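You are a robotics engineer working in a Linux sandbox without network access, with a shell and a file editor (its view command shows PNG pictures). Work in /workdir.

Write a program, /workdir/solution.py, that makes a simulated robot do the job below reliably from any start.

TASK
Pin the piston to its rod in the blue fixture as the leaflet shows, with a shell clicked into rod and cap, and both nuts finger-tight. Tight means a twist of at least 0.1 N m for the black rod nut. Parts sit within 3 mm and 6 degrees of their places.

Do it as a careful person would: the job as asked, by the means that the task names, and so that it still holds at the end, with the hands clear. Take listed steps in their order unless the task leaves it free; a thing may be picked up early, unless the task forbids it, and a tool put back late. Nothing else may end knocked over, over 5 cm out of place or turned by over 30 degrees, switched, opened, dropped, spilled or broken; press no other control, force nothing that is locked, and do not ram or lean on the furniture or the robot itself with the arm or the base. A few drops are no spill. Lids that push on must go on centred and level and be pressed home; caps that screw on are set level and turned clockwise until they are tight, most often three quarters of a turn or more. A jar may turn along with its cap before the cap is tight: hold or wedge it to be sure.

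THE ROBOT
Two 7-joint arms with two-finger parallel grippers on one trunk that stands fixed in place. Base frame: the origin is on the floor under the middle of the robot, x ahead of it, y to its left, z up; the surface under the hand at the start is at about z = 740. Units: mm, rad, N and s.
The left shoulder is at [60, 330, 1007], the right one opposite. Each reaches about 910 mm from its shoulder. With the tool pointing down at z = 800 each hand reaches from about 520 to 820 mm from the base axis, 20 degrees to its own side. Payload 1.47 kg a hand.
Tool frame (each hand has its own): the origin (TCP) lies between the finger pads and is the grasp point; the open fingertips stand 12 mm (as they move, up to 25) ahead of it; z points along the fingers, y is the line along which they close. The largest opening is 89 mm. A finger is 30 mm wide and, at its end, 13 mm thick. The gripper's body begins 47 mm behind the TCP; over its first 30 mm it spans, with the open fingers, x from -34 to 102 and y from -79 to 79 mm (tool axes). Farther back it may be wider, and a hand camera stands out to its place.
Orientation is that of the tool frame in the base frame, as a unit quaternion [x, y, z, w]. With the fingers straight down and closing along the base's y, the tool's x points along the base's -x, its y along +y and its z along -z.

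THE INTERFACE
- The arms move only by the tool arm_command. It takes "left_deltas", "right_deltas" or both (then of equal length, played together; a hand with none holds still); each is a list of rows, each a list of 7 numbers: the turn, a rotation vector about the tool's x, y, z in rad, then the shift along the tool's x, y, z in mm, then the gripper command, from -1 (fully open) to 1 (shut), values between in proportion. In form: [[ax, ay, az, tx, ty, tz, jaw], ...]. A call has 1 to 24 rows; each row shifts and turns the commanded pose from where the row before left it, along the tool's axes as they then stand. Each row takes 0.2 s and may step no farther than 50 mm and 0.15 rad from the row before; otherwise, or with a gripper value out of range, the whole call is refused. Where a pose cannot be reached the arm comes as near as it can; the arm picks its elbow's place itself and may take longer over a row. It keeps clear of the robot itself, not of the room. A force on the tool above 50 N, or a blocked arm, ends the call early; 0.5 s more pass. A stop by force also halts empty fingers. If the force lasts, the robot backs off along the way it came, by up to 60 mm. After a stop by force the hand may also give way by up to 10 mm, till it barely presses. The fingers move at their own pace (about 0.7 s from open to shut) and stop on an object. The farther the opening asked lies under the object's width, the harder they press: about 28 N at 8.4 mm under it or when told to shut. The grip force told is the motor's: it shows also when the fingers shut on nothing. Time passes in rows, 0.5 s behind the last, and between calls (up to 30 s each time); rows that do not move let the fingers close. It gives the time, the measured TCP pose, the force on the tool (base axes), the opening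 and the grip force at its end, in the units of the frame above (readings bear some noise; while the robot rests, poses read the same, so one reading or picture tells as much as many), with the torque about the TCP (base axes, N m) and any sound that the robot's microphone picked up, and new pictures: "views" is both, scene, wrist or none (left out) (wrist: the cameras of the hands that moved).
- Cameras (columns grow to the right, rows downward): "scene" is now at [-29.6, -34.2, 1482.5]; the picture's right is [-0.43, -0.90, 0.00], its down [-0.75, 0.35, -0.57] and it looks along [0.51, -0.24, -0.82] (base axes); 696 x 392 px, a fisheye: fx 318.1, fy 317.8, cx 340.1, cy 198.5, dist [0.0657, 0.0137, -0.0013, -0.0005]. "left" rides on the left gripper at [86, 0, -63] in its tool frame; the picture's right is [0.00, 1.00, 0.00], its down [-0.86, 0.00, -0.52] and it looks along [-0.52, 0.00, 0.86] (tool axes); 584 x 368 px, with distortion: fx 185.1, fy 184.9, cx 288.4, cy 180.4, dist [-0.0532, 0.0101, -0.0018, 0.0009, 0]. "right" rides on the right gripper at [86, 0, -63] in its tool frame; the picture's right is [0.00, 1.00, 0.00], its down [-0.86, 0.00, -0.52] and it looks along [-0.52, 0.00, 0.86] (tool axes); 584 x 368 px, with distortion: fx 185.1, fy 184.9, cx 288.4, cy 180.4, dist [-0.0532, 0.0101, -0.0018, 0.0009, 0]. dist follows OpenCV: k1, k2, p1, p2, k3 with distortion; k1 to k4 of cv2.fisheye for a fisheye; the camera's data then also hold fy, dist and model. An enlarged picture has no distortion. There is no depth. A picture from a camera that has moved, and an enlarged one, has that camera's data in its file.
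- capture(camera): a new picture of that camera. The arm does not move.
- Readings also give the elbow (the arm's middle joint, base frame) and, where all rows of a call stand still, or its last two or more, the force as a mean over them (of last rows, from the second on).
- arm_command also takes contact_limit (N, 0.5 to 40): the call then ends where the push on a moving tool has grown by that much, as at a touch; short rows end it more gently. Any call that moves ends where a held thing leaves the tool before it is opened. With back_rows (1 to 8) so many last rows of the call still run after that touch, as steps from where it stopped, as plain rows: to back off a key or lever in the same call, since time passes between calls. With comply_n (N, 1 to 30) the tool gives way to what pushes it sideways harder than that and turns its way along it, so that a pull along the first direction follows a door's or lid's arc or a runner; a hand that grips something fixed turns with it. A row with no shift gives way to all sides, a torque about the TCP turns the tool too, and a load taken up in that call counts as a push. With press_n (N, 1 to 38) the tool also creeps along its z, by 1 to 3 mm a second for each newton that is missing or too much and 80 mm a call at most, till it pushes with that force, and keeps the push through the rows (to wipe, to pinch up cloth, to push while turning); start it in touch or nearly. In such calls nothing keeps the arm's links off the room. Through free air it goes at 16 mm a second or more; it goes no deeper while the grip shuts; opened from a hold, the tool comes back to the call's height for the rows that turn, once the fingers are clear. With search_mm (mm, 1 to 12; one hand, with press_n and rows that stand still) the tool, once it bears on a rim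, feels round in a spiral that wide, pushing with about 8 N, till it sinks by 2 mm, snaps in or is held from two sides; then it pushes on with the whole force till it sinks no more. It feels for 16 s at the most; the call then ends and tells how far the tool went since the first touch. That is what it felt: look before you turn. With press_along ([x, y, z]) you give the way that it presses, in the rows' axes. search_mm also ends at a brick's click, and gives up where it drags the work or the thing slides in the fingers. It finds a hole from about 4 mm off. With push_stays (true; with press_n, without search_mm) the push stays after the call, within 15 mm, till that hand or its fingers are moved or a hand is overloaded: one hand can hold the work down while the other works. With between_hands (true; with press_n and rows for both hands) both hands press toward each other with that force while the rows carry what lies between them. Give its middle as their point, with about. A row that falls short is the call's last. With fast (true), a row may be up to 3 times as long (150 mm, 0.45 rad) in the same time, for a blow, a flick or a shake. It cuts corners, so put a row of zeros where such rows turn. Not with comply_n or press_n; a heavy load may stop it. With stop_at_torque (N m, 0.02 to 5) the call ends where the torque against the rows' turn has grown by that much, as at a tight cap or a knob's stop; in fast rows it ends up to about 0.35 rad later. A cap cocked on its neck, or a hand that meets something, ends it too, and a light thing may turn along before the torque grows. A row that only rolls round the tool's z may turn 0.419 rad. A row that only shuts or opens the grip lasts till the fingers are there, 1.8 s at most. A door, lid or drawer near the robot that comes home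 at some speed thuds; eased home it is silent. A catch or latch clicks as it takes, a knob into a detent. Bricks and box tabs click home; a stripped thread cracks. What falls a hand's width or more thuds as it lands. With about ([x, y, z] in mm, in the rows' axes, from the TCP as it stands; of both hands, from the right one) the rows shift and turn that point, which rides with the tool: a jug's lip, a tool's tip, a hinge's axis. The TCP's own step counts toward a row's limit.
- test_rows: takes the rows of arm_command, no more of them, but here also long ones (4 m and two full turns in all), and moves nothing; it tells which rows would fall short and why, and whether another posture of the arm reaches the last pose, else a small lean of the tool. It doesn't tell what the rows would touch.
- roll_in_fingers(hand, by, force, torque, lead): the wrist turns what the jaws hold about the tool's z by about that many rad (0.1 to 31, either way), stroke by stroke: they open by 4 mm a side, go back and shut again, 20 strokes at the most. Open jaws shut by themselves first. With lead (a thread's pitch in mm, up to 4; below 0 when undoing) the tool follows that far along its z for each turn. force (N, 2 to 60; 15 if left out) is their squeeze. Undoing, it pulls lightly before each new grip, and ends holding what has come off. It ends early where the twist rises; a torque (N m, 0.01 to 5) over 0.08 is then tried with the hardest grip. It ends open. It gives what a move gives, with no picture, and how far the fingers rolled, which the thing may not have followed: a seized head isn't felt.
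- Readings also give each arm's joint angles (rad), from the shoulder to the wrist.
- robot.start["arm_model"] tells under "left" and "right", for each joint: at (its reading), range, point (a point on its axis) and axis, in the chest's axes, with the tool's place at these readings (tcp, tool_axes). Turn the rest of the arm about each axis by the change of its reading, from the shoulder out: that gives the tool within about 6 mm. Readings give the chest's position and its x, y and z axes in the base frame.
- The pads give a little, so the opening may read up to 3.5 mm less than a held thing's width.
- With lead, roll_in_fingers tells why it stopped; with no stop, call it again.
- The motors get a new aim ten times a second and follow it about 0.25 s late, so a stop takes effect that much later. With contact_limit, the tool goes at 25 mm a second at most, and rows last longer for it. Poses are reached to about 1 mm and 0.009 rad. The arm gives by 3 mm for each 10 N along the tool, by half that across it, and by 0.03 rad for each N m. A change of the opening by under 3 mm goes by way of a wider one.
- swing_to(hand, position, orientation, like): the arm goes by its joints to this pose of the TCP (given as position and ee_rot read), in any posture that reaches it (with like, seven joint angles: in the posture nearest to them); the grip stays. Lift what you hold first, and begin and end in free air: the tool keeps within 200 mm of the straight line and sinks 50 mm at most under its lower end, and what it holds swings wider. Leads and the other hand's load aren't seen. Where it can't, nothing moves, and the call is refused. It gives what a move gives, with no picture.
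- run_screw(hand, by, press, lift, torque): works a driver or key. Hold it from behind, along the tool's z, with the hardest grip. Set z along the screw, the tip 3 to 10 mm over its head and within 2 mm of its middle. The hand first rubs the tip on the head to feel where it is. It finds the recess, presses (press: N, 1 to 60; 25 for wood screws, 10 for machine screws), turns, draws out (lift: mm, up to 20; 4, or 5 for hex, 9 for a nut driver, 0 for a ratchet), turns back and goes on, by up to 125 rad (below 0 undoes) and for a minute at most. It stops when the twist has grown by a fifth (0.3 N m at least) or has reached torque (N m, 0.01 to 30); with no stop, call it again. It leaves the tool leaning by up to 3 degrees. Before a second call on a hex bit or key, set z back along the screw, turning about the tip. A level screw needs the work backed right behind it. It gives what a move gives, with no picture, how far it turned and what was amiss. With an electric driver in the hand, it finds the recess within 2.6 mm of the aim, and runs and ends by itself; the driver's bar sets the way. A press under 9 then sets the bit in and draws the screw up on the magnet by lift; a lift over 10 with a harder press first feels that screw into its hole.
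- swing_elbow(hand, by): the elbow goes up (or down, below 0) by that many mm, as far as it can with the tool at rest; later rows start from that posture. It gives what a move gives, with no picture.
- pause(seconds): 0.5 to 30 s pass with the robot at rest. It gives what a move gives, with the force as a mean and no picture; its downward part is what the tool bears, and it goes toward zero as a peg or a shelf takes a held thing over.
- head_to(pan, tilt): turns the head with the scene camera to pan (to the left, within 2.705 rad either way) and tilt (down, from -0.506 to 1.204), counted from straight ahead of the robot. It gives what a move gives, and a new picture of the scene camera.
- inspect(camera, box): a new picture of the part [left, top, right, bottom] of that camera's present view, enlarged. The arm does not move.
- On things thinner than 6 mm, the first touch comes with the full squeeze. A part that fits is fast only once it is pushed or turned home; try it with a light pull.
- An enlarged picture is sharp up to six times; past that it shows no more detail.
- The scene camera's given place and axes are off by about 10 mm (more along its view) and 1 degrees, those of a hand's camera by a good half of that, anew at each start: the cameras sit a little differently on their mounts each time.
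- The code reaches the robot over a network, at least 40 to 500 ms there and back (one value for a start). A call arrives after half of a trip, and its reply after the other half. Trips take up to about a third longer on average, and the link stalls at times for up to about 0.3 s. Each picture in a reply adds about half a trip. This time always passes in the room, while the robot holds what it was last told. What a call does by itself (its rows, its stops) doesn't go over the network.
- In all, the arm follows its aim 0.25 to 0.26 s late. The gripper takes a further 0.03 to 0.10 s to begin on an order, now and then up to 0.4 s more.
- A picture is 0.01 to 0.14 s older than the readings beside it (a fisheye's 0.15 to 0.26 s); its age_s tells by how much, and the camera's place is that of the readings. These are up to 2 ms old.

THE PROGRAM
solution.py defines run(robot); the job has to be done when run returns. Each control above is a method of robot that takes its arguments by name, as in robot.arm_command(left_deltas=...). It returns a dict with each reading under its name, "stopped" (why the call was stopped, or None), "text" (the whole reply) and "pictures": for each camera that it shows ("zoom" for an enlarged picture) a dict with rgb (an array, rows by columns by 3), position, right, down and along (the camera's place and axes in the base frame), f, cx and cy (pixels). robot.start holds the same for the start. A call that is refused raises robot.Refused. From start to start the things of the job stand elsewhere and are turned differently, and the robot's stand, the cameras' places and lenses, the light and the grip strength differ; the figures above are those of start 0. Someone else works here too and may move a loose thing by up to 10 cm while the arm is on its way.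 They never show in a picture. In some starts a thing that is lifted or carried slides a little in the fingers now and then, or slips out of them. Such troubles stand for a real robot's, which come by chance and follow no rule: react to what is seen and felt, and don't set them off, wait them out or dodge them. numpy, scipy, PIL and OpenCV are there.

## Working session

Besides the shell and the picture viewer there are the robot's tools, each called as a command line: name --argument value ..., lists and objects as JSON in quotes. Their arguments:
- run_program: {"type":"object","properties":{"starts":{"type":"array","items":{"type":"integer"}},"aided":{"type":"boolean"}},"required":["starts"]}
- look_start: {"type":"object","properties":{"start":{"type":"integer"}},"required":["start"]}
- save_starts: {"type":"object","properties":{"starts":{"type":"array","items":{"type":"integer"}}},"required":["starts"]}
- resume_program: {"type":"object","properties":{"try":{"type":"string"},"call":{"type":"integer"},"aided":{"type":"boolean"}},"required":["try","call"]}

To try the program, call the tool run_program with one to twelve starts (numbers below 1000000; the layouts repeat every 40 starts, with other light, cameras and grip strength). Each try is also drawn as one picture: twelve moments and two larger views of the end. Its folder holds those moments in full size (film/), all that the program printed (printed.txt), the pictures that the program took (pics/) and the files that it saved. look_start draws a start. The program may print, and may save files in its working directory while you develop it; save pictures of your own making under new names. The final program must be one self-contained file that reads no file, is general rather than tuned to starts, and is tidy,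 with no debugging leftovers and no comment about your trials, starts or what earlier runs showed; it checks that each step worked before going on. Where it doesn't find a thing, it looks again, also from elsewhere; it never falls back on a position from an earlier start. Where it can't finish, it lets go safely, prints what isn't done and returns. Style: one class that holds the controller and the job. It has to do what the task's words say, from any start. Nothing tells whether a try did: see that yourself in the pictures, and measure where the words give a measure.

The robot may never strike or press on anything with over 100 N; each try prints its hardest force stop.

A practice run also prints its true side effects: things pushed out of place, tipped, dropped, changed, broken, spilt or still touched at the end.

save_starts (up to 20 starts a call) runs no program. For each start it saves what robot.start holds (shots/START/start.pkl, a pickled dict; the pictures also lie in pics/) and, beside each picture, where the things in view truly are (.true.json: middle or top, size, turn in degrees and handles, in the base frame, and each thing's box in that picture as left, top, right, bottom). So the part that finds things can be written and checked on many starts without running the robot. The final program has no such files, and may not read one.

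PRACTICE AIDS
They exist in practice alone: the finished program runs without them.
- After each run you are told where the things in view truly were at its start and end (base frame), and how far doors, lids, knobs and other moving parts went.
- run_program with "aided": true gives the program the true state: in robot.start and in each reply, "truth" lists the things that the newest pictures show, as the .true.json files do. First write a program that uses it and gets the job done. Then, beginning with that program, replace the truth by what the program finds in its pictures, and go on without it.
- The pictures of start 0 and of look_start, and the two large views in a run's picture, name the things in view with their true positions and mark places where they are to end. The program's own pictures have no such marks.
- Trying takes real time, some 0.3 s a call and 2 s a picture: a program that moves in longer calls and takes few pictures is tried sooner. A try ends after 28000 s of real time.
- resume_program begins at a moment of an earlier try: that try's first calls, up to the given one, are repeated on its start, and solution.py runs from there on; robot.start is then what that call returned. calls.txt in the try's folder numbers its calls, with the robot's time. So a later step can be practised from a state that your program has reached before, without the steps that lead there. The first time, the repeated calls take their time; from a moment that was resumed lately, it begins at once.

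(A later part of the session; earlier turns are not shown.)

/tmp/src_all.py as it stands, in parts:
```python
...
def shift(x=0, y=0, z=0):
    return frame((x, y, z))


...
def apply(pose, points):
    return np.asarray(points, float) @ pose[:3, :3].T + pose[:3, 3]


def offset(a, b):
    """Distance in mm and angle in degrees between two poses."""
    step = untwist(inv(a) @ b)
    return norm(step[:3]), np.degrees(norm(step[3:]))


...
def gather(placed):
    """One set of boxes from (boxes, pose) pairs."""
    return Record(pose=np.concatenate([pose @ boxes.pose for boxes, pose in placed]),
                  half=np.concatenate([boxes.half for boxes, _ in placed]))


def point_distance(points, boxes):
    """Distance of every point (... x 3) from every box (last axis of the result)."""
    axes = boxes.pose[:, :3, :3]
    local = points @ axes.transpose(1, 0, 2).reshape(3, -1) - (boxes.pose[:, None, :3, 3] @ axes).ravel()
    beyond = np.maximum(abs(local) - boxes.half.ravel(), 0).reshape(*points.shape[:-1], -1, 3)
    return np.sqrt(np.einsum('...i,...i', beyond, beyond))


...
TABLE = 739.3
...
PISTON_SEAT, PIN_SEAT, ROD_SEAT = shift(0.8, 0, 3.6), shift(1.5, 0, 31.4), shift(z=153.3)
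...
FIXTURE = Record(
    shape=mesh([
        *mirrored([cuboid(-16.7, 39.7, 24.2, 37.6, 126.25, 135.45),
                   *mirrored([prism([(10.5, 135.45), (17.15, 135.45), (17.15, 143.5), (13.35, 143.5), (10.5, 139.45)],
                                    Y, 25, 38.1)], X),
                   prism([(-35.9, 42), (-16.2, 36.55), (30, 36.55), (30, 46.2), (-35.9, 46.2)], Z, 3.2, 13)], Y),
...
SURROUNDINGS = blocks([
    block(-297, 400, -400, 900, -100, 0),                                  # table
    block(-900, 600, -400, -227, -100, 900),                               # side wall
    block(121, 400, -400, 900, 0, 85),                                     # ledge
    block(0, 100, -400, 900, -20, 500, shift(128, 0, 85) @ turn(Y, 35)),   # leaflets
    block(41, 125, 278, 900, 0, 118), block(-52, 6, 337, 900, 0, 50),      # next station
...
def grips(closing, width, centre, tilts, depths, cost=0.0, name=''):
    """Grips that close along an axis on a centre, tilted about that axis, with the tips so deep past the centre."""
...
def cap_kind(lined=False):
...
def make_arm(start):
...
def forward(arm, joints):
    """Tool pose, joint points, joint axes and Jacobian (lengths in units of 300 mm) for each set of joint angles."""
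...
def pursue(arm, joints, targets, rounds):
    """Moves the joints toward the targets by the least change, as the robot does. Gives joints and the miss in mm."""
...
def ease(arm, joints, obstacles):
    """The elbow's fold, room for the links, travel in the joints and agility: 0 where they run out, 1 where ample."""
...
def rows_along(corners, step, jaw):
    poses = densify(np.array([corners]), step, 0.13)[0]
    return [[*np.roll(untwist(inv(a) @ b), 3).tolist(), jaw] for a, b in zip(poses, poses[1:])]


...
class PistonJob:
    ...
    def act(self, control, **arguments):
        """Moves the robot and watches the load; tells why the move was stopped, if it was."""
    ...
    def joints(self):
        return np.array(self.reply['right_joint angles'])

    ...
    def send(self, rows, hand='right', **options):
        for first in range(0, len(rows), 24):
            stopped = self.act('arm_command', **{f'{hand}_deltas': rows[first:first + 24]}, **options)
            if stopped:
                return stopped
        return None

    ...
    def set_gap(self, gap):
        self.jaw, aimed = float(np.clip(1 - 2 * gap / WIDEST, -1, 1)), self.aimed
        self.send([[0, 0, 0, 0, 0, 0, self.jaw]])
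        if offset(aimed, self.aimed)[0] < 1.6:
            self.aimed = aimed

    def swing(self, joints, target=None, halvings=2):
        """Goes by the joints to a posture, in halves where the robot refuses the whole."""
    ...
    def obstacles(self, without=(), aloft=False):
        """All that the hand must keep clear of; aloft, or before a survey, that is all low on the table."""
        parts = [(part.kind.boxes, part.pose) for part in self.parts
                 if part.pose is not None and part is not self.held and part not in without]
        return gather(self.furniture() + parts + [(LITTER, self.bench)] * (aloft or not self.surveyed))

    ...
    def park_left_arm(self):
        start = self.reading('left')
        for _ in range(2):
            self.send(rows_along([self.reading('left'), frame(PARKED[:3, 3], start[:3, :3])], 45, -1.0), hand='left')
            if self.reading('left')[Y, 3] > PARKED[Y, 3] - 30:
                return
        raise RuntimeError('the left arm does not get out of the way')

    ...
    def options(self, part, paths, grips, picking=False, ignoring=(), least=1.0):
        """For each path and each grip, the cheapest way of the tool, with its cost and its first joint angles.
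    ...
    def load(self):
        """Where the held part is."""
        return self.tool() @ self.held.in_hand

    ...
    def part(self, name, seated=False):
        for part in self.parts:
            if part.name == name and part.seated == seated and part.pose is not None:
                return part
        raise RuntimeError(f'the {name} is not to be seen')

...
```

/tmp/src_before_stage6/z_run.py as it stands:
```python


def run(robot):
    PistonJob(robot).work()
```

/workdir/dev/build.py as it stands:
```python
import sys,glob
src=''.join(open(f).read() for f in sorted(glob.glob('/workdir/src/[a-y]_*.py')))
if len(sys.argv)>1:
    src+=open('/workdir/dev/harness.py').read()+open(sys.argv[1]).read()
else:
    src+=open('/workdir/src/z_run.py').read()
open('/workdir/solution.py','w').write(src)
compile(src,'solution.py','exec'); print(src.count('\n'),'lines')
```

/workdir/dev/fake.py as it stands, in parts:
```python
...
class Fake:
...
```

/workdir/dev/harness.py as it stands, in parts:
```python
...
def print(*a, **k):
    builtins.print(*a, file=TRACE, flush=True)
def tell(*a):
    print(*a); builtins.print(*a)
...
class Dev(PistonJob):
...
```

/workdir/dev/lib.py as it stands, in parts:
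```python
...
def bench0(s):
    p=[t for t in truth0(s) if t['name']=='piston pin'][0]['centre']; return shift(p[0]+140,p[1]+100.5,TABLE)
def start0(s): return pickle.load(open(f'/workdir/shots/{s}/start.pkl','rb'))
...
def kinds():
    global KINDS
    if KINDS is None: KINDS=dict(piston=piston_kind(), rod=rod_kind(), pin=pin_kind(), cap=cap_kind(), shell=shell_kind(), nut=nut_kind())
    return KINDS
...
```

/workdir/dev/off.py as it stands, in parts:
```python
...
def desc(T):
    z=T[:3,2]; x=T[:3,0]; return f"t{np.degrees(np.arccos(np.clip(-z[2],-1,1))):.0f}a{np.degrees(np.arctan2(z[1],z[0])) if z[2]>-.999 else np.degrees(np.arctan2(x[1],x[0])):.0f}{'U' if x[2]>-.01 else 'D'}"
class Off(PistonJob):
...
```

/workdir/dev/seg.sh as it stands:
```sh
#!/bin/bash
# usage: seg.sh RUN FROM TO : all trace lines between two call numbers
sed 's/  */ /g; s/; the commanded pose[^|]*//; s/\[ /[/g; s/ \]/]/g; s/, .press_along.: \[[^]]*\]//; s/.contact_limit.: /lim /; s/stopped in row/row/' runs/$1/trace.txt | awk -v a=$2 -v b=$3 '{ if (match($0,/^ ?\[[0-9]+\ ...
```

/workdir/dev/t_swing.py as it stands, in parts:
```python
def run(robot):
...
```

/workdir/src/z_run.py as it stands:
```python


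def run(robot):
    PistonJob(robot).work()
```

```bash
cd /workdir && cat > /tmp/q.py <<'E'
exec(open('/workdir/dev/lib.py').read())
arm=make_arm(start0(14))
def links(q):
    tool, points, axes, jacobian = forward(arm, q)
    elbow, wrist, flange = points[:, 3], points[:, 4], points[:, 6]
    forearm, aside = [wrist - back * axes[:, 4] for back in (80, 160, 240)], -70 * axes[:, 3]
    return np.stack([elbow, elbow + aside, (elbow + forearm[2]) / 2 + aside, forearm[2] + aside, *forearm,
                      wrist - 40 * axes[:, 5], wrist + 25 * axes[:, 5], flange - 95 * axes[:, 6],
                      flange - 30 * axes[:, 6]], 1)
L=sum((pickle.load(open(f'runs/025_start{s}/swing.pkl','rb')) for s in (14,30)),[])
d=links(np.array([l[3] for l in L]))-links(np.array([l[2] for l in L]))
print(np.percentile(norm(d,axis=2),[50,90,99,100],axis=0).round())
print(np.percentile(abs(d[...,1]),[50,90,99,100],axis=0).round())
for k in np.argsort(-norm(d,axis=2).max(1))[:8]: print(L[k][1],L[k][2],L[k][3]-L[k][2],norm(d[k],axis=1).max().round())
R=np.array((60, 62, 62, 62, 65, 55, 55, 50, 55, 55, 45))
for s,q in ((24,[0.19,-.62,-.29,2.69,-2.31,.77,2.31]),(1,[.52,-.29,-.39,2.59,-.45,1.01,.55])):
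    arm=make_arm(start0(s)); b=bench0(s); P=links(np.array([q]))[0]
    print(s,(P[:,1]-R-(b[1,3]-227)).round())
arm=make_arm(start0(2)); b=bench0(2)
for l in pickle.load(open('runs/023_start2/log.pkl','rb')):
    if 228<l['n']<250: P=links(np.array([l['q']]))[0]; print(l['n'],l['q'],(P[:,1]-R-(b[1,3]-227)).round(),(P[:,2]-R-TABLE).round())
E
python3 /tmp/q.py; W=250 bash dev/seg.sh 023_start2 230 248; grep -h "leant" runs/0{1,2}*/trace.txt | grep -oE "the (right|left) [a-z ]* leant on [a-z ]*, up to [0-9]+ N" | sort | uniq -c
```

```text
[[ 2.  2.  2.  2.  2.  2.  2.  2.  2.  1.  1.]
 [ 6.  6.  6.  6.  5.  5.  5.  6.  6.  2.  2.]
 [14. 14. 13. 12. 10.  9. 12. 13. 13.  2.  2.]
 [16. 16. 14. 14. 14. 12. 14. 18. 17.  3.  2.]]
[[ 2.  2.  2.  2.  1.  1.  2.  1.  1.  1.  0.]
 [ 5.  5.  5.  5.  3.  4.  4.  4.  3.  1.  1.]
 [10. 12. 11. 11.  8.  7.  9. 12. 10.  2.  2.]
 [14. 15. 13. 12. 13. 11. 11. 15. 16.  2.  2.]]
[ 0.56 -0.29  0.04  2.7   0.23  0.    0.12] [ 0.57 -0.15 -0.02  2.77  0.5  -0.23 -0.1 ] [-0.11 -0.01  0.05  0.02 -0.24  0.    0.2 ] 18.0
[ 0.28 -0.07  0.02  2.74  0.31 -0.18  0.1 ] [ 0.21 -0.11  0.21  2.79  0.22 -0.14  0.48] [-0.01  0.    0.07 -0.02  0.25  0.   -0.2 ] 18.0
[-1.1  -0.45  1.62  2.68 -0.98  1.08  2.45] [-1.27 -0.5   1.78  2.71 -1.27  1.24  2.47] [ 0.02 -0.05 -0.02 -0.    0.03 -0.05 -0.02] 16.0
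[-1.25 -0.55  1.76  2.71 -1.24  1.19  2.45] [-1.44 -0.55  1.93  2.74 -1.56  1.39  2.48] [ 0.04 -0.05 -0.04  0.    0.02 -0.05 -0.  ] 16.0
[-0.58 -0.38  0.72  2.56 -1.61  0.05 -0.19] [-0.77 -0.42  0.85  2.53 -1.86 -0.17 -0.19] [-0.06 -0.04  0.05  0.02  0.1  -0.04 -0.08] 16.0
[ 1.26  0.29 -1.1   2.21 -2.16 -0.37  0.5 ] [ 1.26  0.27 -1.11  2.18 -1.84 -0.18  0.41] [-0.03  0.01  0.04 -0.04 -0.16 -0.01  0.17] 15.0
[-1.4  -0.6   1.89  2.74 -1.54  1.34  2.48] [-1.6  -0.61  2.08  2.76 -1.85  1.54  2.5 ] [ 0.05 -0.04 -0.04 -0.    0.02 -0.05  0.  ] 15.0
[ 0.67 -0.13 -0.21  2.77  0.58 -0.05  0.12] [ 0.57 -0.11 -0.1   2.81  0.75 -0.22 -0.2 ] [-0.15 -0.01  0.1   0.02 -0.2   0.    0.17] 15.0
24 [ 68.  -3.  -7. -11.  61.  68.  65. 101.  61. 121.  95.]
1 [ 72.   1.  11.  21. 115. 111.  97. 110. 162. 169. 160.]
229 [ 0.09 -0.43  0.02  2.19 -0.02  1.13  0.12] [152.  80.  86.  92. 175. 177. 169. 158. 218. 201. 211.] [496. 494. 523. 551. 519. 543. 558. 520. 513. 532. 479.]
230 [ 0.09 -0.43  0.02  2.19 -0.02  1.13  0.12] [152.  80.  86.  92. 175. 177. 169. 158. 218. 201. 211.] [496. 494. 523. 551. 519. 543. 558. 520. 513. 532. 479.]
231 [ 0.09 -0.43  0.02  2.19 -0.02  1.13  0.12] [152.  80.  86.  92. 175. 177. 169. 158. 218. 201. 211.] [496. 494. 523. 551. 519. 543. 558. 520. 513. 532. 479.]
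236 [ 0.07  1.31  0.63  0.76 -0.3   2.21 -2.77] [210. 153. 162. 171. 298. 271. 233. 315. 367. 379. 378.] [243. 201. 212. 223. 204. 242. 270. 179. 194. 124. 102.]
244 [-0.12  1.06  0.69  1.31 -0.25  1.97 -2.69] [158. 100. 118. 136. 276. 242. 199. 301. 350. 368. 367.] [317. 276. 274. 272. 225. 277. 318. 183. 203. 133. 111.]
249 [ 0.13  0.06  0.26  2.56 -0.94  0.69 -0.92] [180. 113. 135. 158. 252. 246. 230. 272. 286. 342. 324.] [497. 494. 469. 445. 305. 384. 453. 267. 236. 221. 174.]
>> survey cap[-177. 152. 14.] nut[-154. 241. 5.] nut[-245. -159. 5.]
>> plan cap cost 14.2 t60a-169U -> LAY[-162.02 67.17 10. -90.71 52.4 90.71] 3.3s
 [232] t394 arm_c n1 at [-130.17 31.27 348.01] F[0.6 -0.8 0.1] M[0.01 0. 0.] gap 88.5 
 [233] t397 swing n0 at [-83.72 125.95 224.12] F[0.8 -0.6 0.1] M[0. 0.04 0.02] gap 88.5 dq 0.04 q [0.08 0.39 0.3 1.52 -0.15 1.67 -1.33] 
 [234] t399 swing n0 at [-108.7 147.87 81.72] F[-0.2 0. 0.3] M[-0.04 0.02 -0.01] gap 88.5 dq 0.01 q [0.01 1.23 0.64 0.85 -0.29 2.21 -2.77] 
 [235] t401 arm_c n1 at [-108.8 164.37 56.12] F[-0.2 -0.5 -0.2] M[-0.04 -0.04 -0.01] gap 88.5 
>> see cap share 0.94 n595 change [0.26 0.1 0.2 -0.03 0.03 -0.12] at [-176.44 152.05 28.36 -0.03 0.03 11.17] [([-175.6, 150.6, 14.8], 101.0, 0)]
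 [237] t402 arm_c n2 at [-128. 161.48 47.03] F[0.6 -0.2 0.3] M[0.01 0. 0.01] gap 88.5 
 [238] t403 arm_c n2 at [-130.9 161.18 43.03] F[0.2 -1.2 0.2] M[0.02 -0.01 0.01] gap 88.5 
 [239] t404 arm_c n1 at [-133.2 160.28 42.23] F[-0.1 -0.1 -0.3] M[-0.02 0.01 0.01] gap 88.5 
 glide err [0.66 -0.18 -0.15 0.24 0.02 -0.18]
 [240] t406 arm_c n7 {lim 5} at [-160.81 155.8 26.03] F[1.2 0.2 0.] M[-0.02 0.01 0.] gap 88.5 
 [241] t408 arm_c n3 {lim 5} at [-162.71 154.6 24.03] F[0.7 0.1 -0.2] M[-0.03 0.02 -0.05] gap 88.5 the right forearm leant on something, up to 5 N
 [242] t409 arm_c n1 at [-163.11 154.6 24.03] F[0. -1.2 0.] M[-0.09 0.03 0.07] gap 80.2 
 [243] t411 arm_c n3 at [-163.51 155.4 64.53] F[-0.1 -0.1 -2.4] M[0.06 -0.06 -0.03] gap 80.2 
>> hand cap share 0.95 n620 change [0.61 0.26 0.38 -0. 0.16 -0.03] at [-177.5 152.9 69.2 -0.07 0.07 11.18] [([-177.6, 151.6, 55.8], 101.0, 0)]
 [245] t414 arm_c n1 at [-169.52 150.1 82.15] F[-0.2 -0.7 -2.7] M[-0.01 -0.02 0.] gap 80.2 
 [246] t416 swing n0 at [-115.24 110.37 169.25] F[-0.1 0. -2.5] M[0.01 -0.01 0.01] gap 80.2 dq 0.01 q [0.1 0.38 0.47 1.8 -0.56 1.58 -2.12] 
 [247] t418 swing n0 at [-164.96 68.4 82.65] F[0.2 -0.2 -3.] M[0.06 -0.03 0.] gap 80.2 dq 0.34 q [0.14 -0.02 0.27 2.58 -0.85 0.71 -0.99] 
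 [248] t419 arm_c n1 at [-159.76 63.39 62.65] F[0.4 0.2 -3.1] M[0. 0.04 -0.01] gap 80.2 
      1 the right forearm leant on something, up to 112 N
      1 the right forearm leant on something, up to 18 N
      1 the right forearm leant on something, up to 19 N
      2 the right forearm leant on something, up to 29 N
      1 the right forearm leant on something, up to 4 N
      1 the right forearm leant on something, up to 5 N
      1 the right forearm leant on something, up to 52 N
      1 the right forearm leant on something, up to 60 N
```

```bash
cd /workdir && cat > /tmp/q.py <<'E'
exec(open('/workdir/dev/lib.py').read())
def links(q):
    tool, points, axes, jacobian = forward(arm, q)
    elbow, wrist, flange = points[:, 3], points[:, 4], points[:, 6]
    forearm, aside = [wrist - back * axes[:, 4] for back in (80, 160, 240)], -70 * axes[:, 3]
    return np.stack([elbow, elbow + aside, (elbow + forearm[2]) / 2 + aside, forearm[2] + aside, *forearm,
                      wrist - 40 * axes[:, 5], wrist + 25 * axes[:, 5], flange - 95 * axes[:, 6],
                      flange - 30 * axes[:, 6]], 1)
R=np.array((60, 62, 62, 62, 65, 55, 55, 50, 55, 55, 45))
arm=make_arm(start0(2)); b=bench0(2)
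L=pickle.load(open('runs/023_start2/log.pkl','rb'))
l=[l for l in L if l['n']==236][0]
q=l['q'][None]; T=forward(arm,q)[0]
q,_=pursue(arm,q,T@shift(z=64),10); print(q)
P=links(q)[0]; print(apply(inv(b),P).round())
print(apply(inv(b),forward(arm,q)[1][0]).round()); print(forward(arm,q)[2][0])
fixed=gather([(SURROUNDINGS,b),(FIXTURE.boxes,b),(kinds()['rod'].boxes,b@ROD_SEAT)])
D=point_distance(P,fixed)-R[:,None]
print(D.min(1).round(),D.argmin(1))
print(arm.points, arm.axes, arm.at, arm.tool)
E
python3 /tmp/q.py; ls runs/023_start2/film
```

```text
[[-0.1   1.13  0.67  1.29 -0.29  1.93 -2.7 ]]
[[-255.   -6.  354.]
 [-242.  -62.  315.]
 [-181.  -45.  310.]
 [-119.  -27.  304.]
 [ -31.  115.  253.]
 [ -82.   72.  298.]
 [-132.   30.  343.]
 [  34.  124.  193.]
 [   9.  179.  217.]
 [  44.  196.  147.]
 [ -11.  184.  115.]]
[[-540.   -9.  268.]
 [-540.   -9.  268.]
 [-276.  -36.  392.]
 [-255.   -6.  354.]
 [  19.  158.  208.]
 [  19.  158.  208.]
 [ -37.  179.  100.]]
[[ 0.    0.    1.  ]
 [ 0.1   0.99  0.  ]
 [ 0.9  -0.09  0.42]
 [-0.18  0.81  0.56]
 [ 0.63  0.53 -0.56]
 [-0.39  0.84  0.37]
 [-0.85 -0.18 -0.5 ]]
[161. 103. 120.  97.  37.  80. 142.  43.  89.  32.  62.] [ 1  1  1 23 22 22 22 22  4  4  4]
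[[  60.23 -329.88 1007.  ]
 [  60.23 -329.88 1007.  ]
 [ -58.96 -110.52 1160.4 ]
 [ -29.85 -123.81 1202.  ]
 [ 209.23 -326.92 1359.7 ]
 [ 209.23 -326.92 1359.7 ]
 [ 263.05 -380.59 1262.7 ]] [[ 0.    0.    1.  ]
 [ 0.88  0.48  0.  ]
 [-0.41  0.75  0.52]
 [ 0.73  0.61 -0.31]
 [ 0.69 -0.68  0.25]
 [ 0.71  0.71 -0.  ]
 [-0.   -0.   -1.  ]] [-1.07 -1.02  0.37  2.29  0.33  1.83  2.36] [[  -1.     -0.     -0.    263.05]
 [  -0.      1.     -0.   -380.59]
 [   0.     -0.     -1.   1112.9 ]
 [   0.      0.      0.      1.  ]]
00_0s.png
01_34s.png
02_90s.png
03_118s.png
04_151s.png
05_191s.png
06_262s.png
07_325s.png
08_402s.png
09_500s.png
10_725s.png
11_900s.png
```

```bash
cd /workdir && grep -E ">>|Trouble" runs/023_start16/trace.txt | sed 's/  */ /g' | cut -c1-190 | sed -n 1,60p
```

```text
Trouble: the fixture cannot be measured.
>> survey piston[-236. -139. 25.] rod[-31. 178. 10.] cap[-140. 14. 14.] pin[-141. -100. 28.] shell[-252. -35. 11.] shell[-172. 203. 11.] nut[-234. 81. 5.] nut[ -62. -142. 5.]
>> survey piston[-236. -139. 25.] rod[-30. 178. 10.] cap[-139. 14. 14.] pin[-140. -100. 28.] shell[-252. -35. 11.] shell[-172. 202. 11.] nut[-234. 81. 5.] nut[ -62. -142. 5.]
>> plan piston cost 19.8 t15a-78D -> LAY[-170. 115. -0. 0. -0. 90.04] 8.5s
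>> see piston share 0.86 n719 change [ 0.7 0.11 -0.14 -0.06 0.01 -0.26] at [-235.27 -138.66 -0.15 -0.06 -0.01 -17.72] [([-234.0, -139.3, 25.8], -108.0, 0)]
>> hand piston share 0.91 n507 change [-0.18 -0.56 -0.41 0.19 0.09 -0.01] at [-235.6 -138.67 39.98 0.02 0.03 -17.55] [([-235.0, -139.3, 65.8], -107.0, 0)]
>> hand piston share 0.51 n568 change [ 3.92 1.62 4.12 0.14 -3.07 -0.02] at [-167.3 113.22 36.74 0.94 3.26 90.26] [([-163.2, 116.7, 62.8], -173.0, 3)]
>> wide piston share 0.68 n115 change [-5.95 0.01 -3.59 0.06 97.02 0.05] at [-149.69 125.47 68.97 -26.92 -101.91 66.26] [([-163.2, 116.7, 62.8], -173.0, 3)]
>> hand piston share 0.62 n115 change [-1.16 0.01 0.15 0.05 0.27 -0.03] at [-149.88 125.33 69.09 -26.96 -102.15 66.15] [([-163.2, 116.7, 62.8], -173.0, 3)]
Trouble: the piston lies badly in the hand.
>> hand piston share 0.62 n115 change [-0.28 -0.14 -0.07 0.08 0.24 -0.02] at [-149.87 125.36 69.17 -26.98 -102.35 66.03] [([-163.2, 116.7, 62.8], -173.0, 3)]
>> wide piston share 0.75 n115 change [-0.16 -0.23 0.13 0.1 0.05 0.01] at [-149.85 125.47 68.89 -26.95 -102.15 66.09] [([-163.2, 116.7, 62.8], -173.0, 3)]
>> hand piston share 0.71 n115 change [-0.86 -0.12 -0.68 0.06 -2.4 0.02] at [-150.04 125.34 68.81 -26.33 -99.71 67.3 ] [([-163.2, 116.7, 62.8], -173.0, 3)]
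>> felt True piston [ 53.14 -148.22 52.96 -92.7 -92.43 15.71]
>> survey piston[ 60. -153. 25.] rod[-30. 178. 10.] cap[-139. 14. 14.] pin[-140. -100. 28.] shell[-252. -35. 11.] shell[-172. 202. 11.] nut[-234. 81. 5.] nut[ -62. -142. 5.]
>> plan piston cost 20.1 t15a-39D -> LAY[-170. 115. -0. 0. -0. 60.04] 5.2s
>> see piston share 0.92 n670 change [ 0.43 0.45 -0.45 0.02 -0.02 0.15] at [ 59.99 -152.31 -0.45 0.03 0.02 -143.87] [([61.1, -153.1, 25.8], 126.0, 0)]
>> hand piston share 0.94 n395 change [ 0.22 -0.38 -0.32 0.06 -0.15 0.33] at [ 58.87 -150.09 40.71 0.1 0. -143.91] [([60.0, -150.1, 66.8], 126.0, 0)]
>> hand piston share 0.97 n392 change [ 0.37 -0.17 -0.07 0.07 0.29 0.12] at [-168.85 114.02 39.97 -0.2 0.08 59.7 ] [([-168.2, 113.7, 65.8], -30.0, 0)]
>> felt True piston [-170.01 115.73 0.64 -0.14 -0.37 59.98]
>> survey piston[-170. 116. 25.] rod[-31. 178. 10.] cap[-140. 14. 14.] pin[-141. -100. 28.] shell[-252. -35. 11.] shell[-172. 202. 11.] nut[-234. 81. 5.] nut[ -62. -142. 5.]
>> plan piston cost 9.3 skirts t50a-120U -> t50a-0U 2.3s
>> see piston share 0.90 n815 change [ 0.62 -0.06 -0.02 -0.06 0.02 0.23] at [-169.77 115.84 -0.02 -0.05 0.05 60.11] [([-169.2, 114.7, 25.8], -30.0, 0)]
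>> hand piston share 0.91 n716 change [-0.28 0. -0.26 -0.32 -0.16 0.28] at [-170.93 115.43 40.12 0.07 -0.08 59.86] [([-170.2, 114.7, 65.8], -30.0, 0)]
Trouble: the piston lies badly in the hand.
>> hand piston share 0.91 n716 change [ 0.26 0.05 0.38 -0.11 0.19 0.01] at [-170.88 115.32 39.94 -0.02 -0.09 59.76] [([-170.2, 114.7, 65.8], -30.0, 0)]
>> hand piston share 0.91 n716 change [ 0.31 0.35 -0.04 -0.11 0.03 0.02] at [-170.18 115.15 38.74 -0.04 -0.08 59.7 ] [([-169.2, 114.7, 64.8], -30.0, 0)]
>> felt True piston [-168.53 115.84 -0.21 -0.05 -0.18 60.16]
>> survey piston[-169. 116. 25.] rod[-30. 178. 10.] cap[-139. 14. 14.] pin[-140. -100. 28.] shell[-252. -35. 11.] shell[-172. 202. 11.] nut[-234. 81. 5.] nut[ -62. -142. 5.]
>> plan piston cost 12.3 skirts t50a-120U -> t50a-0U 2.2s
>> see piston share 0.91 n817 change [ 0.36 -0.06 -0.14 -0.05 0.01 0.22] at [-168.85 115.58 -0.14 -0.04 0.03 60.17] [([-168.2, 114.7, 25.8], -30.0, 0)]
>> hand piston share 0.92 n713 change [-0.11 0.3 0.12 -0.23 -0.14 0.07] at [-169.12 118.01 41.29 0.01 -0.11 60.02] [([-168.2, 117.7, 66.8], -30.0, 0)]
Trouble: the piston lies badly in the hand.
>> hand piston share 0.92 n715 change [ 0.35 0.21 0.16 -0.05 0.14 -0.03] at [-169.26 117.86 41.78 -0. -0.14 59.99] [([-168.2, 117.7, 67.8], -30.0, 0)]
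>> hand piston share 0.91 n716 change [ 0.51 -0.07 0.1 -0.03 0.11 -0. ] at [-170.68 111.43 40.36 0.07 0.47 59.92] [([-170.2, 110.7, 65.8], -30.0, 1)]
>> felt True piston [-168.98 116.02 0.21 -0.01 -0.37 60. ]
>> survey piston[-170. 116. 25.] rod[-31. 178. 10.] cap[-139. 14. 14.] pin[-141. -100. 28.] shell[-252. -35. 11.] shell[-172. 202. 11.] nut[-234. 81. 5.] nut[ -62. -142. 5.]
>> plan piston cost 15.3 skirts t50a-120U -> t50a-0U 2.6s
>> see piston share 0.90 n817 change [ 0.18 -0.22 -0.15 -0.04 0.01 0.2 ] at [-169.55 116.06 -0.15 -0.03 0.03 60.02] [([-168.2, 115.7, 25.8], -30.0, 0)]
>> hand piston share 0.90 n731 change [-0.06 -0.02 -0.22 -0.37 -0.15 0.04] at [-170.22 116.44 42.74 -0.06 -0.17 59.74] [([-169.2, 115.7, 68.8], -30.0, 0)]
Trouble: the piston lies badly in the hand.
>> hand piston share 0.90 n730 change [ 0.34 0.13 0.29 -0.22 0.01 0.05] at [-170.23 116.48 42.62 -0.02 -0.16 59.64] [([-169.2, 115.7, 68.8], -30.0, 0)]
>> hand piston share 0.91 n731 change [0.24 0.18 0.21 0.03 0.08 0.07] at [-170.41 113.83 38.2 0.13 0.37 60.17] [([-169.2, 112.7, 63.8], -30.0, 0)]
>> felt True piston [-168.96 115.19 0.24 -0.2 -0.08 60.09]
>> survey piston[-170. 115. 25.] rod[-31. 178. 10.] cap[-140. 13. 14.] pin[-141. -100. 28.] shell[-252. -35. 11.] shell[-172. 202. 11.] nut[-234. 80. 5.] nut[ -63. -143. 5.]
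>> plan piston cost 18.3 skirts t50a-120U -> t50a-0U 2.3s
>> see piston share 0.91 n817 change [ 0.44 0.23 -0.14 -0.04 0.01 0.21] at [-169.42 115.69 -0.14 -0.03 0.03 60.18] [([-168.2, 114.7, 25.8], -30.0, 0)]
>> hand piston share 0.91 n714 change [ 0.6 -0.16 0.24 -0.21 -0.18 0.26] at [-168.6 117.37 38.96 -0.01 -0.22 60.21] [([-168.2, 116.7, 64.8], -30.0, 0)]
Trouble: the piston lies badly in the hand.
>> hand piston share 0.92 n713 change [ 0.32 0.07 0.08 0.06 0.1 -0.06] at [-168.57 117.48 38.67 -0.06 -0.26 60.17] [([-168.2, 116.7, 64.8], -30.0, 0)]
>> hand piston share 0.92 n713 change [ 0.42 0.13 0.2 0.08 0.07 -0.13] at [-171.59 114.38 41.18 -0.07 -0.28 60.18] [([-171.2, 113.7, 66.8], -30.0, 0)]
>> felt True piston [-169.01 112.91 1.63 -0.03 0.3 60.17]
```

```bash
cd /workdir && cat dev/off.py dev/o_all.py dev/why.py
```

```text
exec(open('/workdir/dev/fake.py').read())
import traceback
def desc(T):
    z=T[:3,2]; x=T[:3,0]; return f"t{np.degrees(np.arccos(np.clip(-z[2],-1,1))):.0f}a{np.degrees(np.arctan2(z[1],z[0])) if z[2]>-.999 else np.degrees(np.arctan2(x[1],x[0])):.0f}{'U' if x[2]>-.01 else 'D'}"
class Off(PistonJob):
    line=''
    def note(s,*a): pass
    def survey(s):
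        s.face(apply(s.bench,(-190,30,0)),[(0, tilt, distance) for distance in (450, 410, 370) for tilt in (15, 5)]); s.set_gap(89); s.surveyed=True
    def measure(s,part,spread,*a,**k):
        if part is s.held: part.in_hand=twist(s.random.normal(0,[.3,.1,.3,.002,.006,.002]))@part.in_hand
        return Record(in_hand=part.in_hand,pose=s.load() if part is s.held else part.pose,share=.9,count=500)
    def pick(s,part,plan):
        s.robot.want=plan.grip.width; s.line+=f' {plan.cost:.0f}{plan.grip.name[:2]}:{desc(plan.way[1])}'+('>L' if plan.laying is not None else '>'+desc(plan.put[-2])); super().pick(part,plan)
    def set_gap(s,gap):
        s.robot.width=getattr(s.robot,'want',None) if gap==0 else None
        s.robot.want=None if gap==0 else getattr(s.robot,'want',None)
        super().set_gap(gap)
    def feel(s,target,limit,step=1.5):
        if limit==8 and s.held and s.held.name=='piston': target=s.aim(s.bench@PISTON_SEAT)
        s.go([target],20); s.snapped=True; return False
    def press(s,*a,**k): s.reply['text']='it sank'
    def detour(s,a,b,m):
        t=time.time(); r=super().detour(a,b,m); s.line+=f' {"D" if s.held else "d"}{len(r) if r else 0}'+('' if m==14 else f'({m})'); return r
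def job(s):
    j=Off(Fake(s)); j.bench=bench0(s); TP=true_parts(truth0(s))
    for p in list(j.parts):
        k=[i for i,(n,T) in enumerate(TP) if n==p.name]
        if k: p.pose=TP.pop(k[0])[1]
        else: j.parts=[q for q in j.parts if q is not p]
    return j
def whole(s):
    j=job(s); t0=time.time()
    for label, step in [('room', j.make_room), ('piston', j.seat_piston), ('rod', j.seat_rod), ('pin', j.seat_pin), ('push', j.push_pin), ('shell1', j.line_rod), ('shell2', j.line_cap), ('cap', j.seat_cap),
                            ('nut1', lambda: j.screw_nut('left')), ('nut2', lambda: j.screw_nut('right')), ('nut3', lambda: j.screw_nut('left'))]:
        j.line+=' |'+label
        for k in range(4):
            try:
                if j.held: j.robot.want=j.grip.width
                j.recover(); j.survey(); step(); break
            except Exception as e:
                j.line+=' TROUBLE '+repr(e)+traceback.format_exc()[-400:]*(not isinstance(e,RuntimeError)); j.distrust_grip()
        else:
            j.line+=' FAIL'; break
    print(s,j.line,f'{time.time()-t0:.0f}s n{j.robot.n}',flush=True); return j
exec(open('/workdir/dev/off.py').read())
for s in map(int,sys.argv[1:]): whole(s)
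exec(open('/workdir/dev/off.py').read())
def travel(s,target,joints):
    try: PistonJob.travel(s,target,joints)
    except RuntimeError:
        for m in (14,6):
            o=s.gateways(s.tool(),s.joints(),m); i=s.gateways(target,joints,m); print('gateways',m,o[2],i[2])
        for n,q,T in (('from',s.joints(),s.tool()),('to',joints,target)): print(n,q,ease(s.arm,q[None],s.obstacles())[:,0],desc(T),(inv(s.bench)@T)[:3,3],clearance(T[None],s.hand_and_load(),s.obstacles()))
        raise
Off.travel=travel
for s in map(int,sys.argv[1:]): whole(s)
```

```bash
cd /workdir && cat dev/fake.py | head -50; cat > dev/state.py <<'E'
exec(open('/workdir/dev/off.py').read())
def from_state(run,label,q=None):
    """offline job in the state of a snapshot"""
    import re
    st=pickle.load(open(f'/workdir/runs/{run}/state_{label}.pkl','rb')); s=int(run.split('start')[1])
    j=Off(Fake(s%40)); j.bench=st['bench']; K={p.name:p.kind for p in j.parts}
    j.parts=[Record(**{**vars(j.parts[0]),'number':i,'name':n,'pose':T,'seated':se,'kind':cap_kind(True) if c=='both' else K[n]}) for i,(n,T,se,c) in enumerate(st['parts'])]
    j.surveyed=True; j.begun={k:j.parts[v[0]] for k,v in st.get('begun',{}).items() if v}
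    if q is None: q=[l for l in pickle.load(open(f'/workdir/runs/{run}/log.pkl','rb')) if l['n']<=st['ncall']][-1]['q']
    j.robot.q=np.array(q); j.robot.gap=89 if not st.get('held') else st['held'][2]['width']
    if st.get('held'):
        i,T,g=st['held']; j.held=j.parts[i]; j.held.in_hand=T; j.grip=Record(**g); j.robot.width=j.grip.width; j.jaw=1.
    j.reply={**j.reply,**j.robot.read()}; j.aimed=j.tool()
    return j
E
```

```text
exec(open('/workdir/dev/lib.py').read())
class Fake:
    class Refused(Exception): pass
    def __init__(s,n):
        s.start=start0(n); s.arm=make_arm(s.start); s.q=np.array(s.start['right_joint angles']); s.r=dict(s.start); s.t=0; s.gap=89.; s.width=None; s.n=0; s.trace=[]
    def rep(s,**k):
        T=forward(s.arm,s.q[None])[0][0]; s.n+=1; s.t+=.8
        s.r.update({'right_position':T[:3,3].tolist(),'right_ee_rot':Rotation.from_matrix(T[:3,:3]).as_quat().tolist(),'right_joint angles':s.q.tolist(),'right_finger_gap':s.gap,'time':s.t,'stopped':None,'text':''}); return dict(s.r,**k)
    def arm_command(s,right_deltas=None,left_deltas=None,**k):
        if left_deltas: s.r['left_position']=[380,380,1100]; return s.rep()
        T=forward(s.arm,s.q[None])[0][0]
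        for r in right_deltas:
            assert norm(r[:3])<=.15 and norm(r[3:6])<=50
            T=T@twist(np.r_[r[3:6],r[:3]]); q,m=pursue(s.arm,s.q[None],T[None],4); s.q=np.clip(q[0],s.arm.limits[:,0],s.arm.limits[:,1]); s.t+=.2
            s.gap=max(44.5*(1-r[6]),s.width or 0); s.trace.append(s.q)
        return s.rep()
    def swing_to(s,hand,position,orientation,like):
        T=frame(position,Rotation.from_quat(orientation).as_matrix()); q,m=pursue(s.arm,np.array([like]),T[None],10); assert m[0]<1
        s.t+=1+abs(q[0]-s.q).max(); s.trace+=list(np.linspace(s.q,q[0],10)); s.q=q[0]; return s.rep()
    def roll_in_fingers(s,**k): return s.rep(text='stopped rose to the torque', **{'fingers rolled': 45})
```

```bash
cd /workdir && sed -i 's/j.robot.read()/j.robot.rep()/' dev/state.py && cat > /tmp/q.py <<'E'
exec(open('/workdir/dev/state.py').read())
j=from_state('023_start16','trouble134'); part=j.held; seat=j.bench@PISTON_SEAT
paths=np.array([[seat @ shift(-75, 0, 42), seat @ shift(-62, 0, 2), seat @ shift(-1, 0, 1.5)]])
grip = Record(**{**vars(j.grip), 'pose': inv(part.in_hand), 'cost': 0.0})
print(offset(grip.pose,j.grip.pose))
import builtins
g=j.gateways
def gw(p,q,m):
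    r=g(p,q,m); print('gw',q,r[2],ease(j.arm,q[None],j.obstacles())[:,0]); return r
j.gateways=gw
print(j.options(part,paths,[grip],least=-1).cost)
print(j.options(part,paths,[j.grip],least=1).cost)
h=j.held; j.held=None; print(j.options(part,paths,[j.grip],least=1).cost)
o=j.options(part,paths,part.kind.grips)
for k in np.flatnonzero(np.isfinite(o.cost[0])): print(k,part.kind.grips[k].name,desc(o.ways[0,k,0]),o.cost[0,k].round(1),o.joints[0,k])
E
python3 /tmp/q.py
```

```text
(np.float64(1.4156883086326704), np.float64(0.8836221380348878))
gw [ 1.46  0.94 -1.31  2.91 -0.41 -1.05  1.09] [40 40] [-0.4   0.75  0.29  1.03]
[[inf]]
gw [ 1.47  0.93 -1.33  2.91 -0.44 -1.03  1.11] [30 30] [-0.42  0.71  0.28  1.01]
[[inf]]
gw [ 1.47  0.93 -1.33  2.91 -0.44 -1.03  1.11] [90 30 30] [-0.42  0.71  0.28  1.01]
[[10.25]]
gw [ 1.47  0.93 -1.33  2.91 -0.44 -1.03  1.11] [90 30 30] [-0.42  0.71  0.28  1.01]
gw [ 1.49  0.92 -1.35  2.92 -0.44 -1.02  1.1 ] [140 190  70  40] [-0.5   0.65  0.25  0.98]
gw [ 0.44  0.11 -0.12  2.9   0.36 -0.57 -0.05] [ 40  90 140 190 240  50  50] [-0.36  1.16  0.3   0.56]
gw [ 0.44  0.09 -0.12  2.91  0.38 -0.56 -0.06] [ 40  90 140 190 240] [-0.42  1.13  0.28  0.52]
gw [ 0.44  0.11 -0.12  2.9   0.36 -0.57 -0.05] [ 40  90 140 190 240  50  50] [-0.36  1.16  0.3   0.56]
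gw [ 0.44  0.09 -0.12  2.91  0.38 -0.56 -0.06] [ 40  90 140 190 240] [-0.42  1.13  0.28  0.52]
gw [ 1.47  0.93 -1.33  2.91 -0.44 -1.03  1.11] [90 30 30] [-0.42  0.71  0.28  1.01]
gw [ 1.49  0.92 -1.35  2.92 -0.44 -1.02  1.1 ] [140 190  70  40] [-0.5   0.65  0.25  0.98]
45 skirts t50a-0U 8.8 [ 1.47  0.93 -1.33  2.91 -0.44 -1.03  1.11]
47 skirts t50a-0U 9.2 [ 1.49  0.92 -1.35  2.92 -0.44 -1.02  1.1 ]
49 skirts t40a-0U 9.0 [ 0.44  0.11 -0.12  2.9   0.36 -0.57 -0.05]
51 skirts t40a-0U 9.4 [ 0.44  0.09 -0.12  2.91  0.38 -0.56 -0.06]
80 skirts t40a-0U 9.0 [ 0.44  0.11 -0.12  2.9   0.36 -0.57 -0.05]
82 skirts t40a-0U 9.4 [ 0.44  0.09 -0.12  2.91  0.38 -0.56 -0.06]
84 skirts t50a-0U 8.8 [ 1.47  0.93 -1.33  2.91 -0.44 -1.03  1.11]
86 skirts t50a-0U 9.2 [ 1.49  0.92 -1.35  2.92 -0.44 -1.02  1.1 ]
```

```bash
cd /workdir && cat > dev/t_fold.py <<'E'
def run(robot):
    j = Dev(robot); j.bench = shift(600, -422, TABLE); j.surveyed = True
    j.park_left_arm(); j.set_gap(0)
    def sw(q):
        pose = forward(j.arm, q[None])[0][0]
        try:
            return j.act('swing_to', hand='right', position=pose[:3, 3].tolist(), like=q.tolist(), orientation=Rotation.from_matrix(pose[:3, :3]).as_quat().tolist())
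        except robot.Refused as e:
            return 'REFUSED ' + str(e)
    def goto(b):
        a = j.joints(); n = int(abs(b - a).max() / 0.3) + 1
        return [sw(a + (b - a) * k / n) for k in range(1, n + 1)][-1]
    for base in ([0.44, -0.1, -0.12, 2.7, 0.36, -0.57, -0.05], [1.47, 0.8, -1.33, 2.7, -0.44, -1.03, 1.11], [0.3, -0.6, 0, 2.7, 0, 0.6, 0]):
        q = np.array(base); goto(q)
        for f in (2.84, 2.87, 2.9, 2.94, 3.0):
            q[3] = f; r = goto(q); tell(f, r, j.joints(), j.tool()[:3, 3])
        q[3] = 2.96; j.send(rows_along([j.aimed, forward(j.arm, q[None])[0][0]], 20, j.jaw)); tell('rows', j.joints())
        q[3] = 2.92; tell('back', goto(q), j.joints())
        q[3] = 2.75; tell('back', goto(q), j.joints())
        if j.joints()[3] > 2.8: j.send(rows_along([j.aimed, forward(j.arm, q[None])[0][0]], 20, j.jaw))
E
python3 dev/build.py dev/t_fold.py
```

```text
2014 lines
```

run_program --starts '[14]' --aided true

```text
start 14: the program ran to its end; ended at 56 s after 46 calls; force stops 0; side effects: none; picture: runs/026_start14/film.png
truly, at the start (base frame, mm): piston middle [597.0, -605.0, 765.0], turned 80.0 degrees; connecting rod middle [551.0, -266.0, 750.0], turned -67.0 degrees; piston pin middle [460.0, -522.0, 767.0], turned -90.0 degrees; rod cap middle [436.0, -414.0, 754.0], turned 86.0 degrees; bearing shell middle [389.0, -252.0, 750.0], turned -80.0 degrees; bearing shell middle [487.0, -415.0, 750.0], turned -58.0 degrees; black rod nut middle [409.0, -171.0, 745.0], turned -166.0 degrees; black rod nut middle [524.0, -365.0, 745.0], turned 20.0 degrees; air line plug middle [390.0, -122.0, 746.0], turned 90.0 degrees; air line plug middle [350.0, -122.0, 746.0], turned 90.0 degrees; air line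 plug middle [430.0, -122.0, 746.0], turned 90.0 degrees; air line plug middle [470.0, -122.0, 746.0], turned 90.0 degrees; air line plug middle [510.0, -122.0, 746.0], turned 90.0 degrees
truly, at the end (base frame, mm): piston middle [597.0, -605.0, 765.0], turned 80.0 degrees; connecting rod middle [551.0, -266.0, 750.0], turned -67.0 degrees; piston pin middle [460.0, -522.0, 767.0], turned -90.0 degrees; rod cap middle [436.0, -414.0, 754.0], turned 86.0 degrees; bearing shell middle [389.0, -252.0, 750.0], turned -80.0 degrees; bearing shell middle [487.0, -415.0, 750.0], turned -58.0 degrees; black rod nut middle [409.0, -171.0, 745.0], turned -166.0 degrees; black rod nut middle [524.0, -365.0, 745.0], turned 20.0 degrees; air line plug middle [430.0, -122.0, 746.0], turned 90.0 degrees; air line plug middle [390.0, -122.0, 746.0], turned 90.0 degrees; air line plug middle [470.0, -122.0, 746.0], turned 90.0 degrees; air line plug middle [350.0, -122.0, 746.0], turned 90.0 degrees; air line plug middle [510.0, -122.0, 746.0], turned 90.0 degrees; valve bridge middle [465.0, 380.0, 748.0], turned -86.0 degrees; valve bridge middle [465.0, 430.0, 748.0], turned -94.0 degrees; black valve spring middle [435.0, 512.0, 761.0], turned 60.0 degrees
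2.84 None [ 0.37 -0.1  -0.06  2.84  0.34 -0.57 -0.04] [ 520.9 -249.4  935.9]
2.87 None [ 0.37 -0.1  -0.06  2.87  0.35 -0.57 -0.04] [ 510.7 -252.8  923.3]
2.9 None [ 0.37 -0.09 -0.06  2.9   0.34 -0.58 -0.03] [ 499.3 -255.9  910.2]
2.94 None [ 0.37 -0.1  -0.06  2.94  0.35 -0.57 -0.04] [ 484.  -261.1  894.2]
3.0 None [ 0.37 -0.1  -0.05  3.    0.36 -0.56 -0.04] [ 460.5 -268.4  870.9]
rows [ 0.37 -0.1  -0.05  2.96  0.35 -0.56 -0.04]
back None [ 0.36 -0.1  -0.05  2.92  0.35 -0.57 -0.04]
back None [ 0.36 -0.1  -0.04  2.75  0.35 -0.56 -0.04]
2.84 None [ 1.44  0.74 -1.29  2.85 -0.4  -1.01  1.03] [ 497.1 -226.2  850.9]
2.87 None [ 1.45  0.73 -1.29  2.88 -0.39 -1.    1.03] [ 487.8 -235.3  843.9]
2.9 None [ 1.44  0.72 -1.29  2.91 -0.4  -1.    1.02] [ 477.6 -245.3  837.9]
2.94 None [ 1.46  0.79 -1.32  2.94 -0.43 -1.04  1.09] [ 463.  -256.3  828.9]
3.0 None [ 1.48  0.83 -1.34  3.   -0.46 -1.04  1.15] [ 441.2 -273.9  817.7]
rows [ 1.48  0.83 -1.34  2.96 -0.45 -1.04  1.14]
back None [ 1.46  0.76 -1.32  2.92 -0.42 -1.01  1.07]
back None [ 1.45  0.74 -1.3   2.75 -0.42 -1.    1.04]
2.84 None [ 0.31 -0.6  -0.01  2.84 -0.01  0.59  0.  ] [ 385.5 -229.7  913.4]
2.87 None [ 0.3  -0.6  -0.    2.87 -0.01  0.6   0.01] [ 375.1 -232.1  900.2]
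2.9 None [ 0.31 -0.6  -0.01  2.9  -0.01  0.6   0.01] [ 363.5 -235.6  886.8]
2.94 None [ 0.31 -0.6  -0.01  2.94 -0.01  0.6   0.  ] [ 348.2 -241.3  869.6]
3.0 None [ 0.3  -0.6  -0.    3.   -0.01  0.59  0.01] [ 324.4 -248.4  844.3]
rows [ 0.31 -0.59 -0.01  2.95  0.    0.61 -0.  ]
back None [ 0.3  -0.6  -0.01  2.92 -0.    0.6  -0.  ]
back None [ 0.3  -0.6  -0.    2.75 -0.    0.6   0.  ]
```

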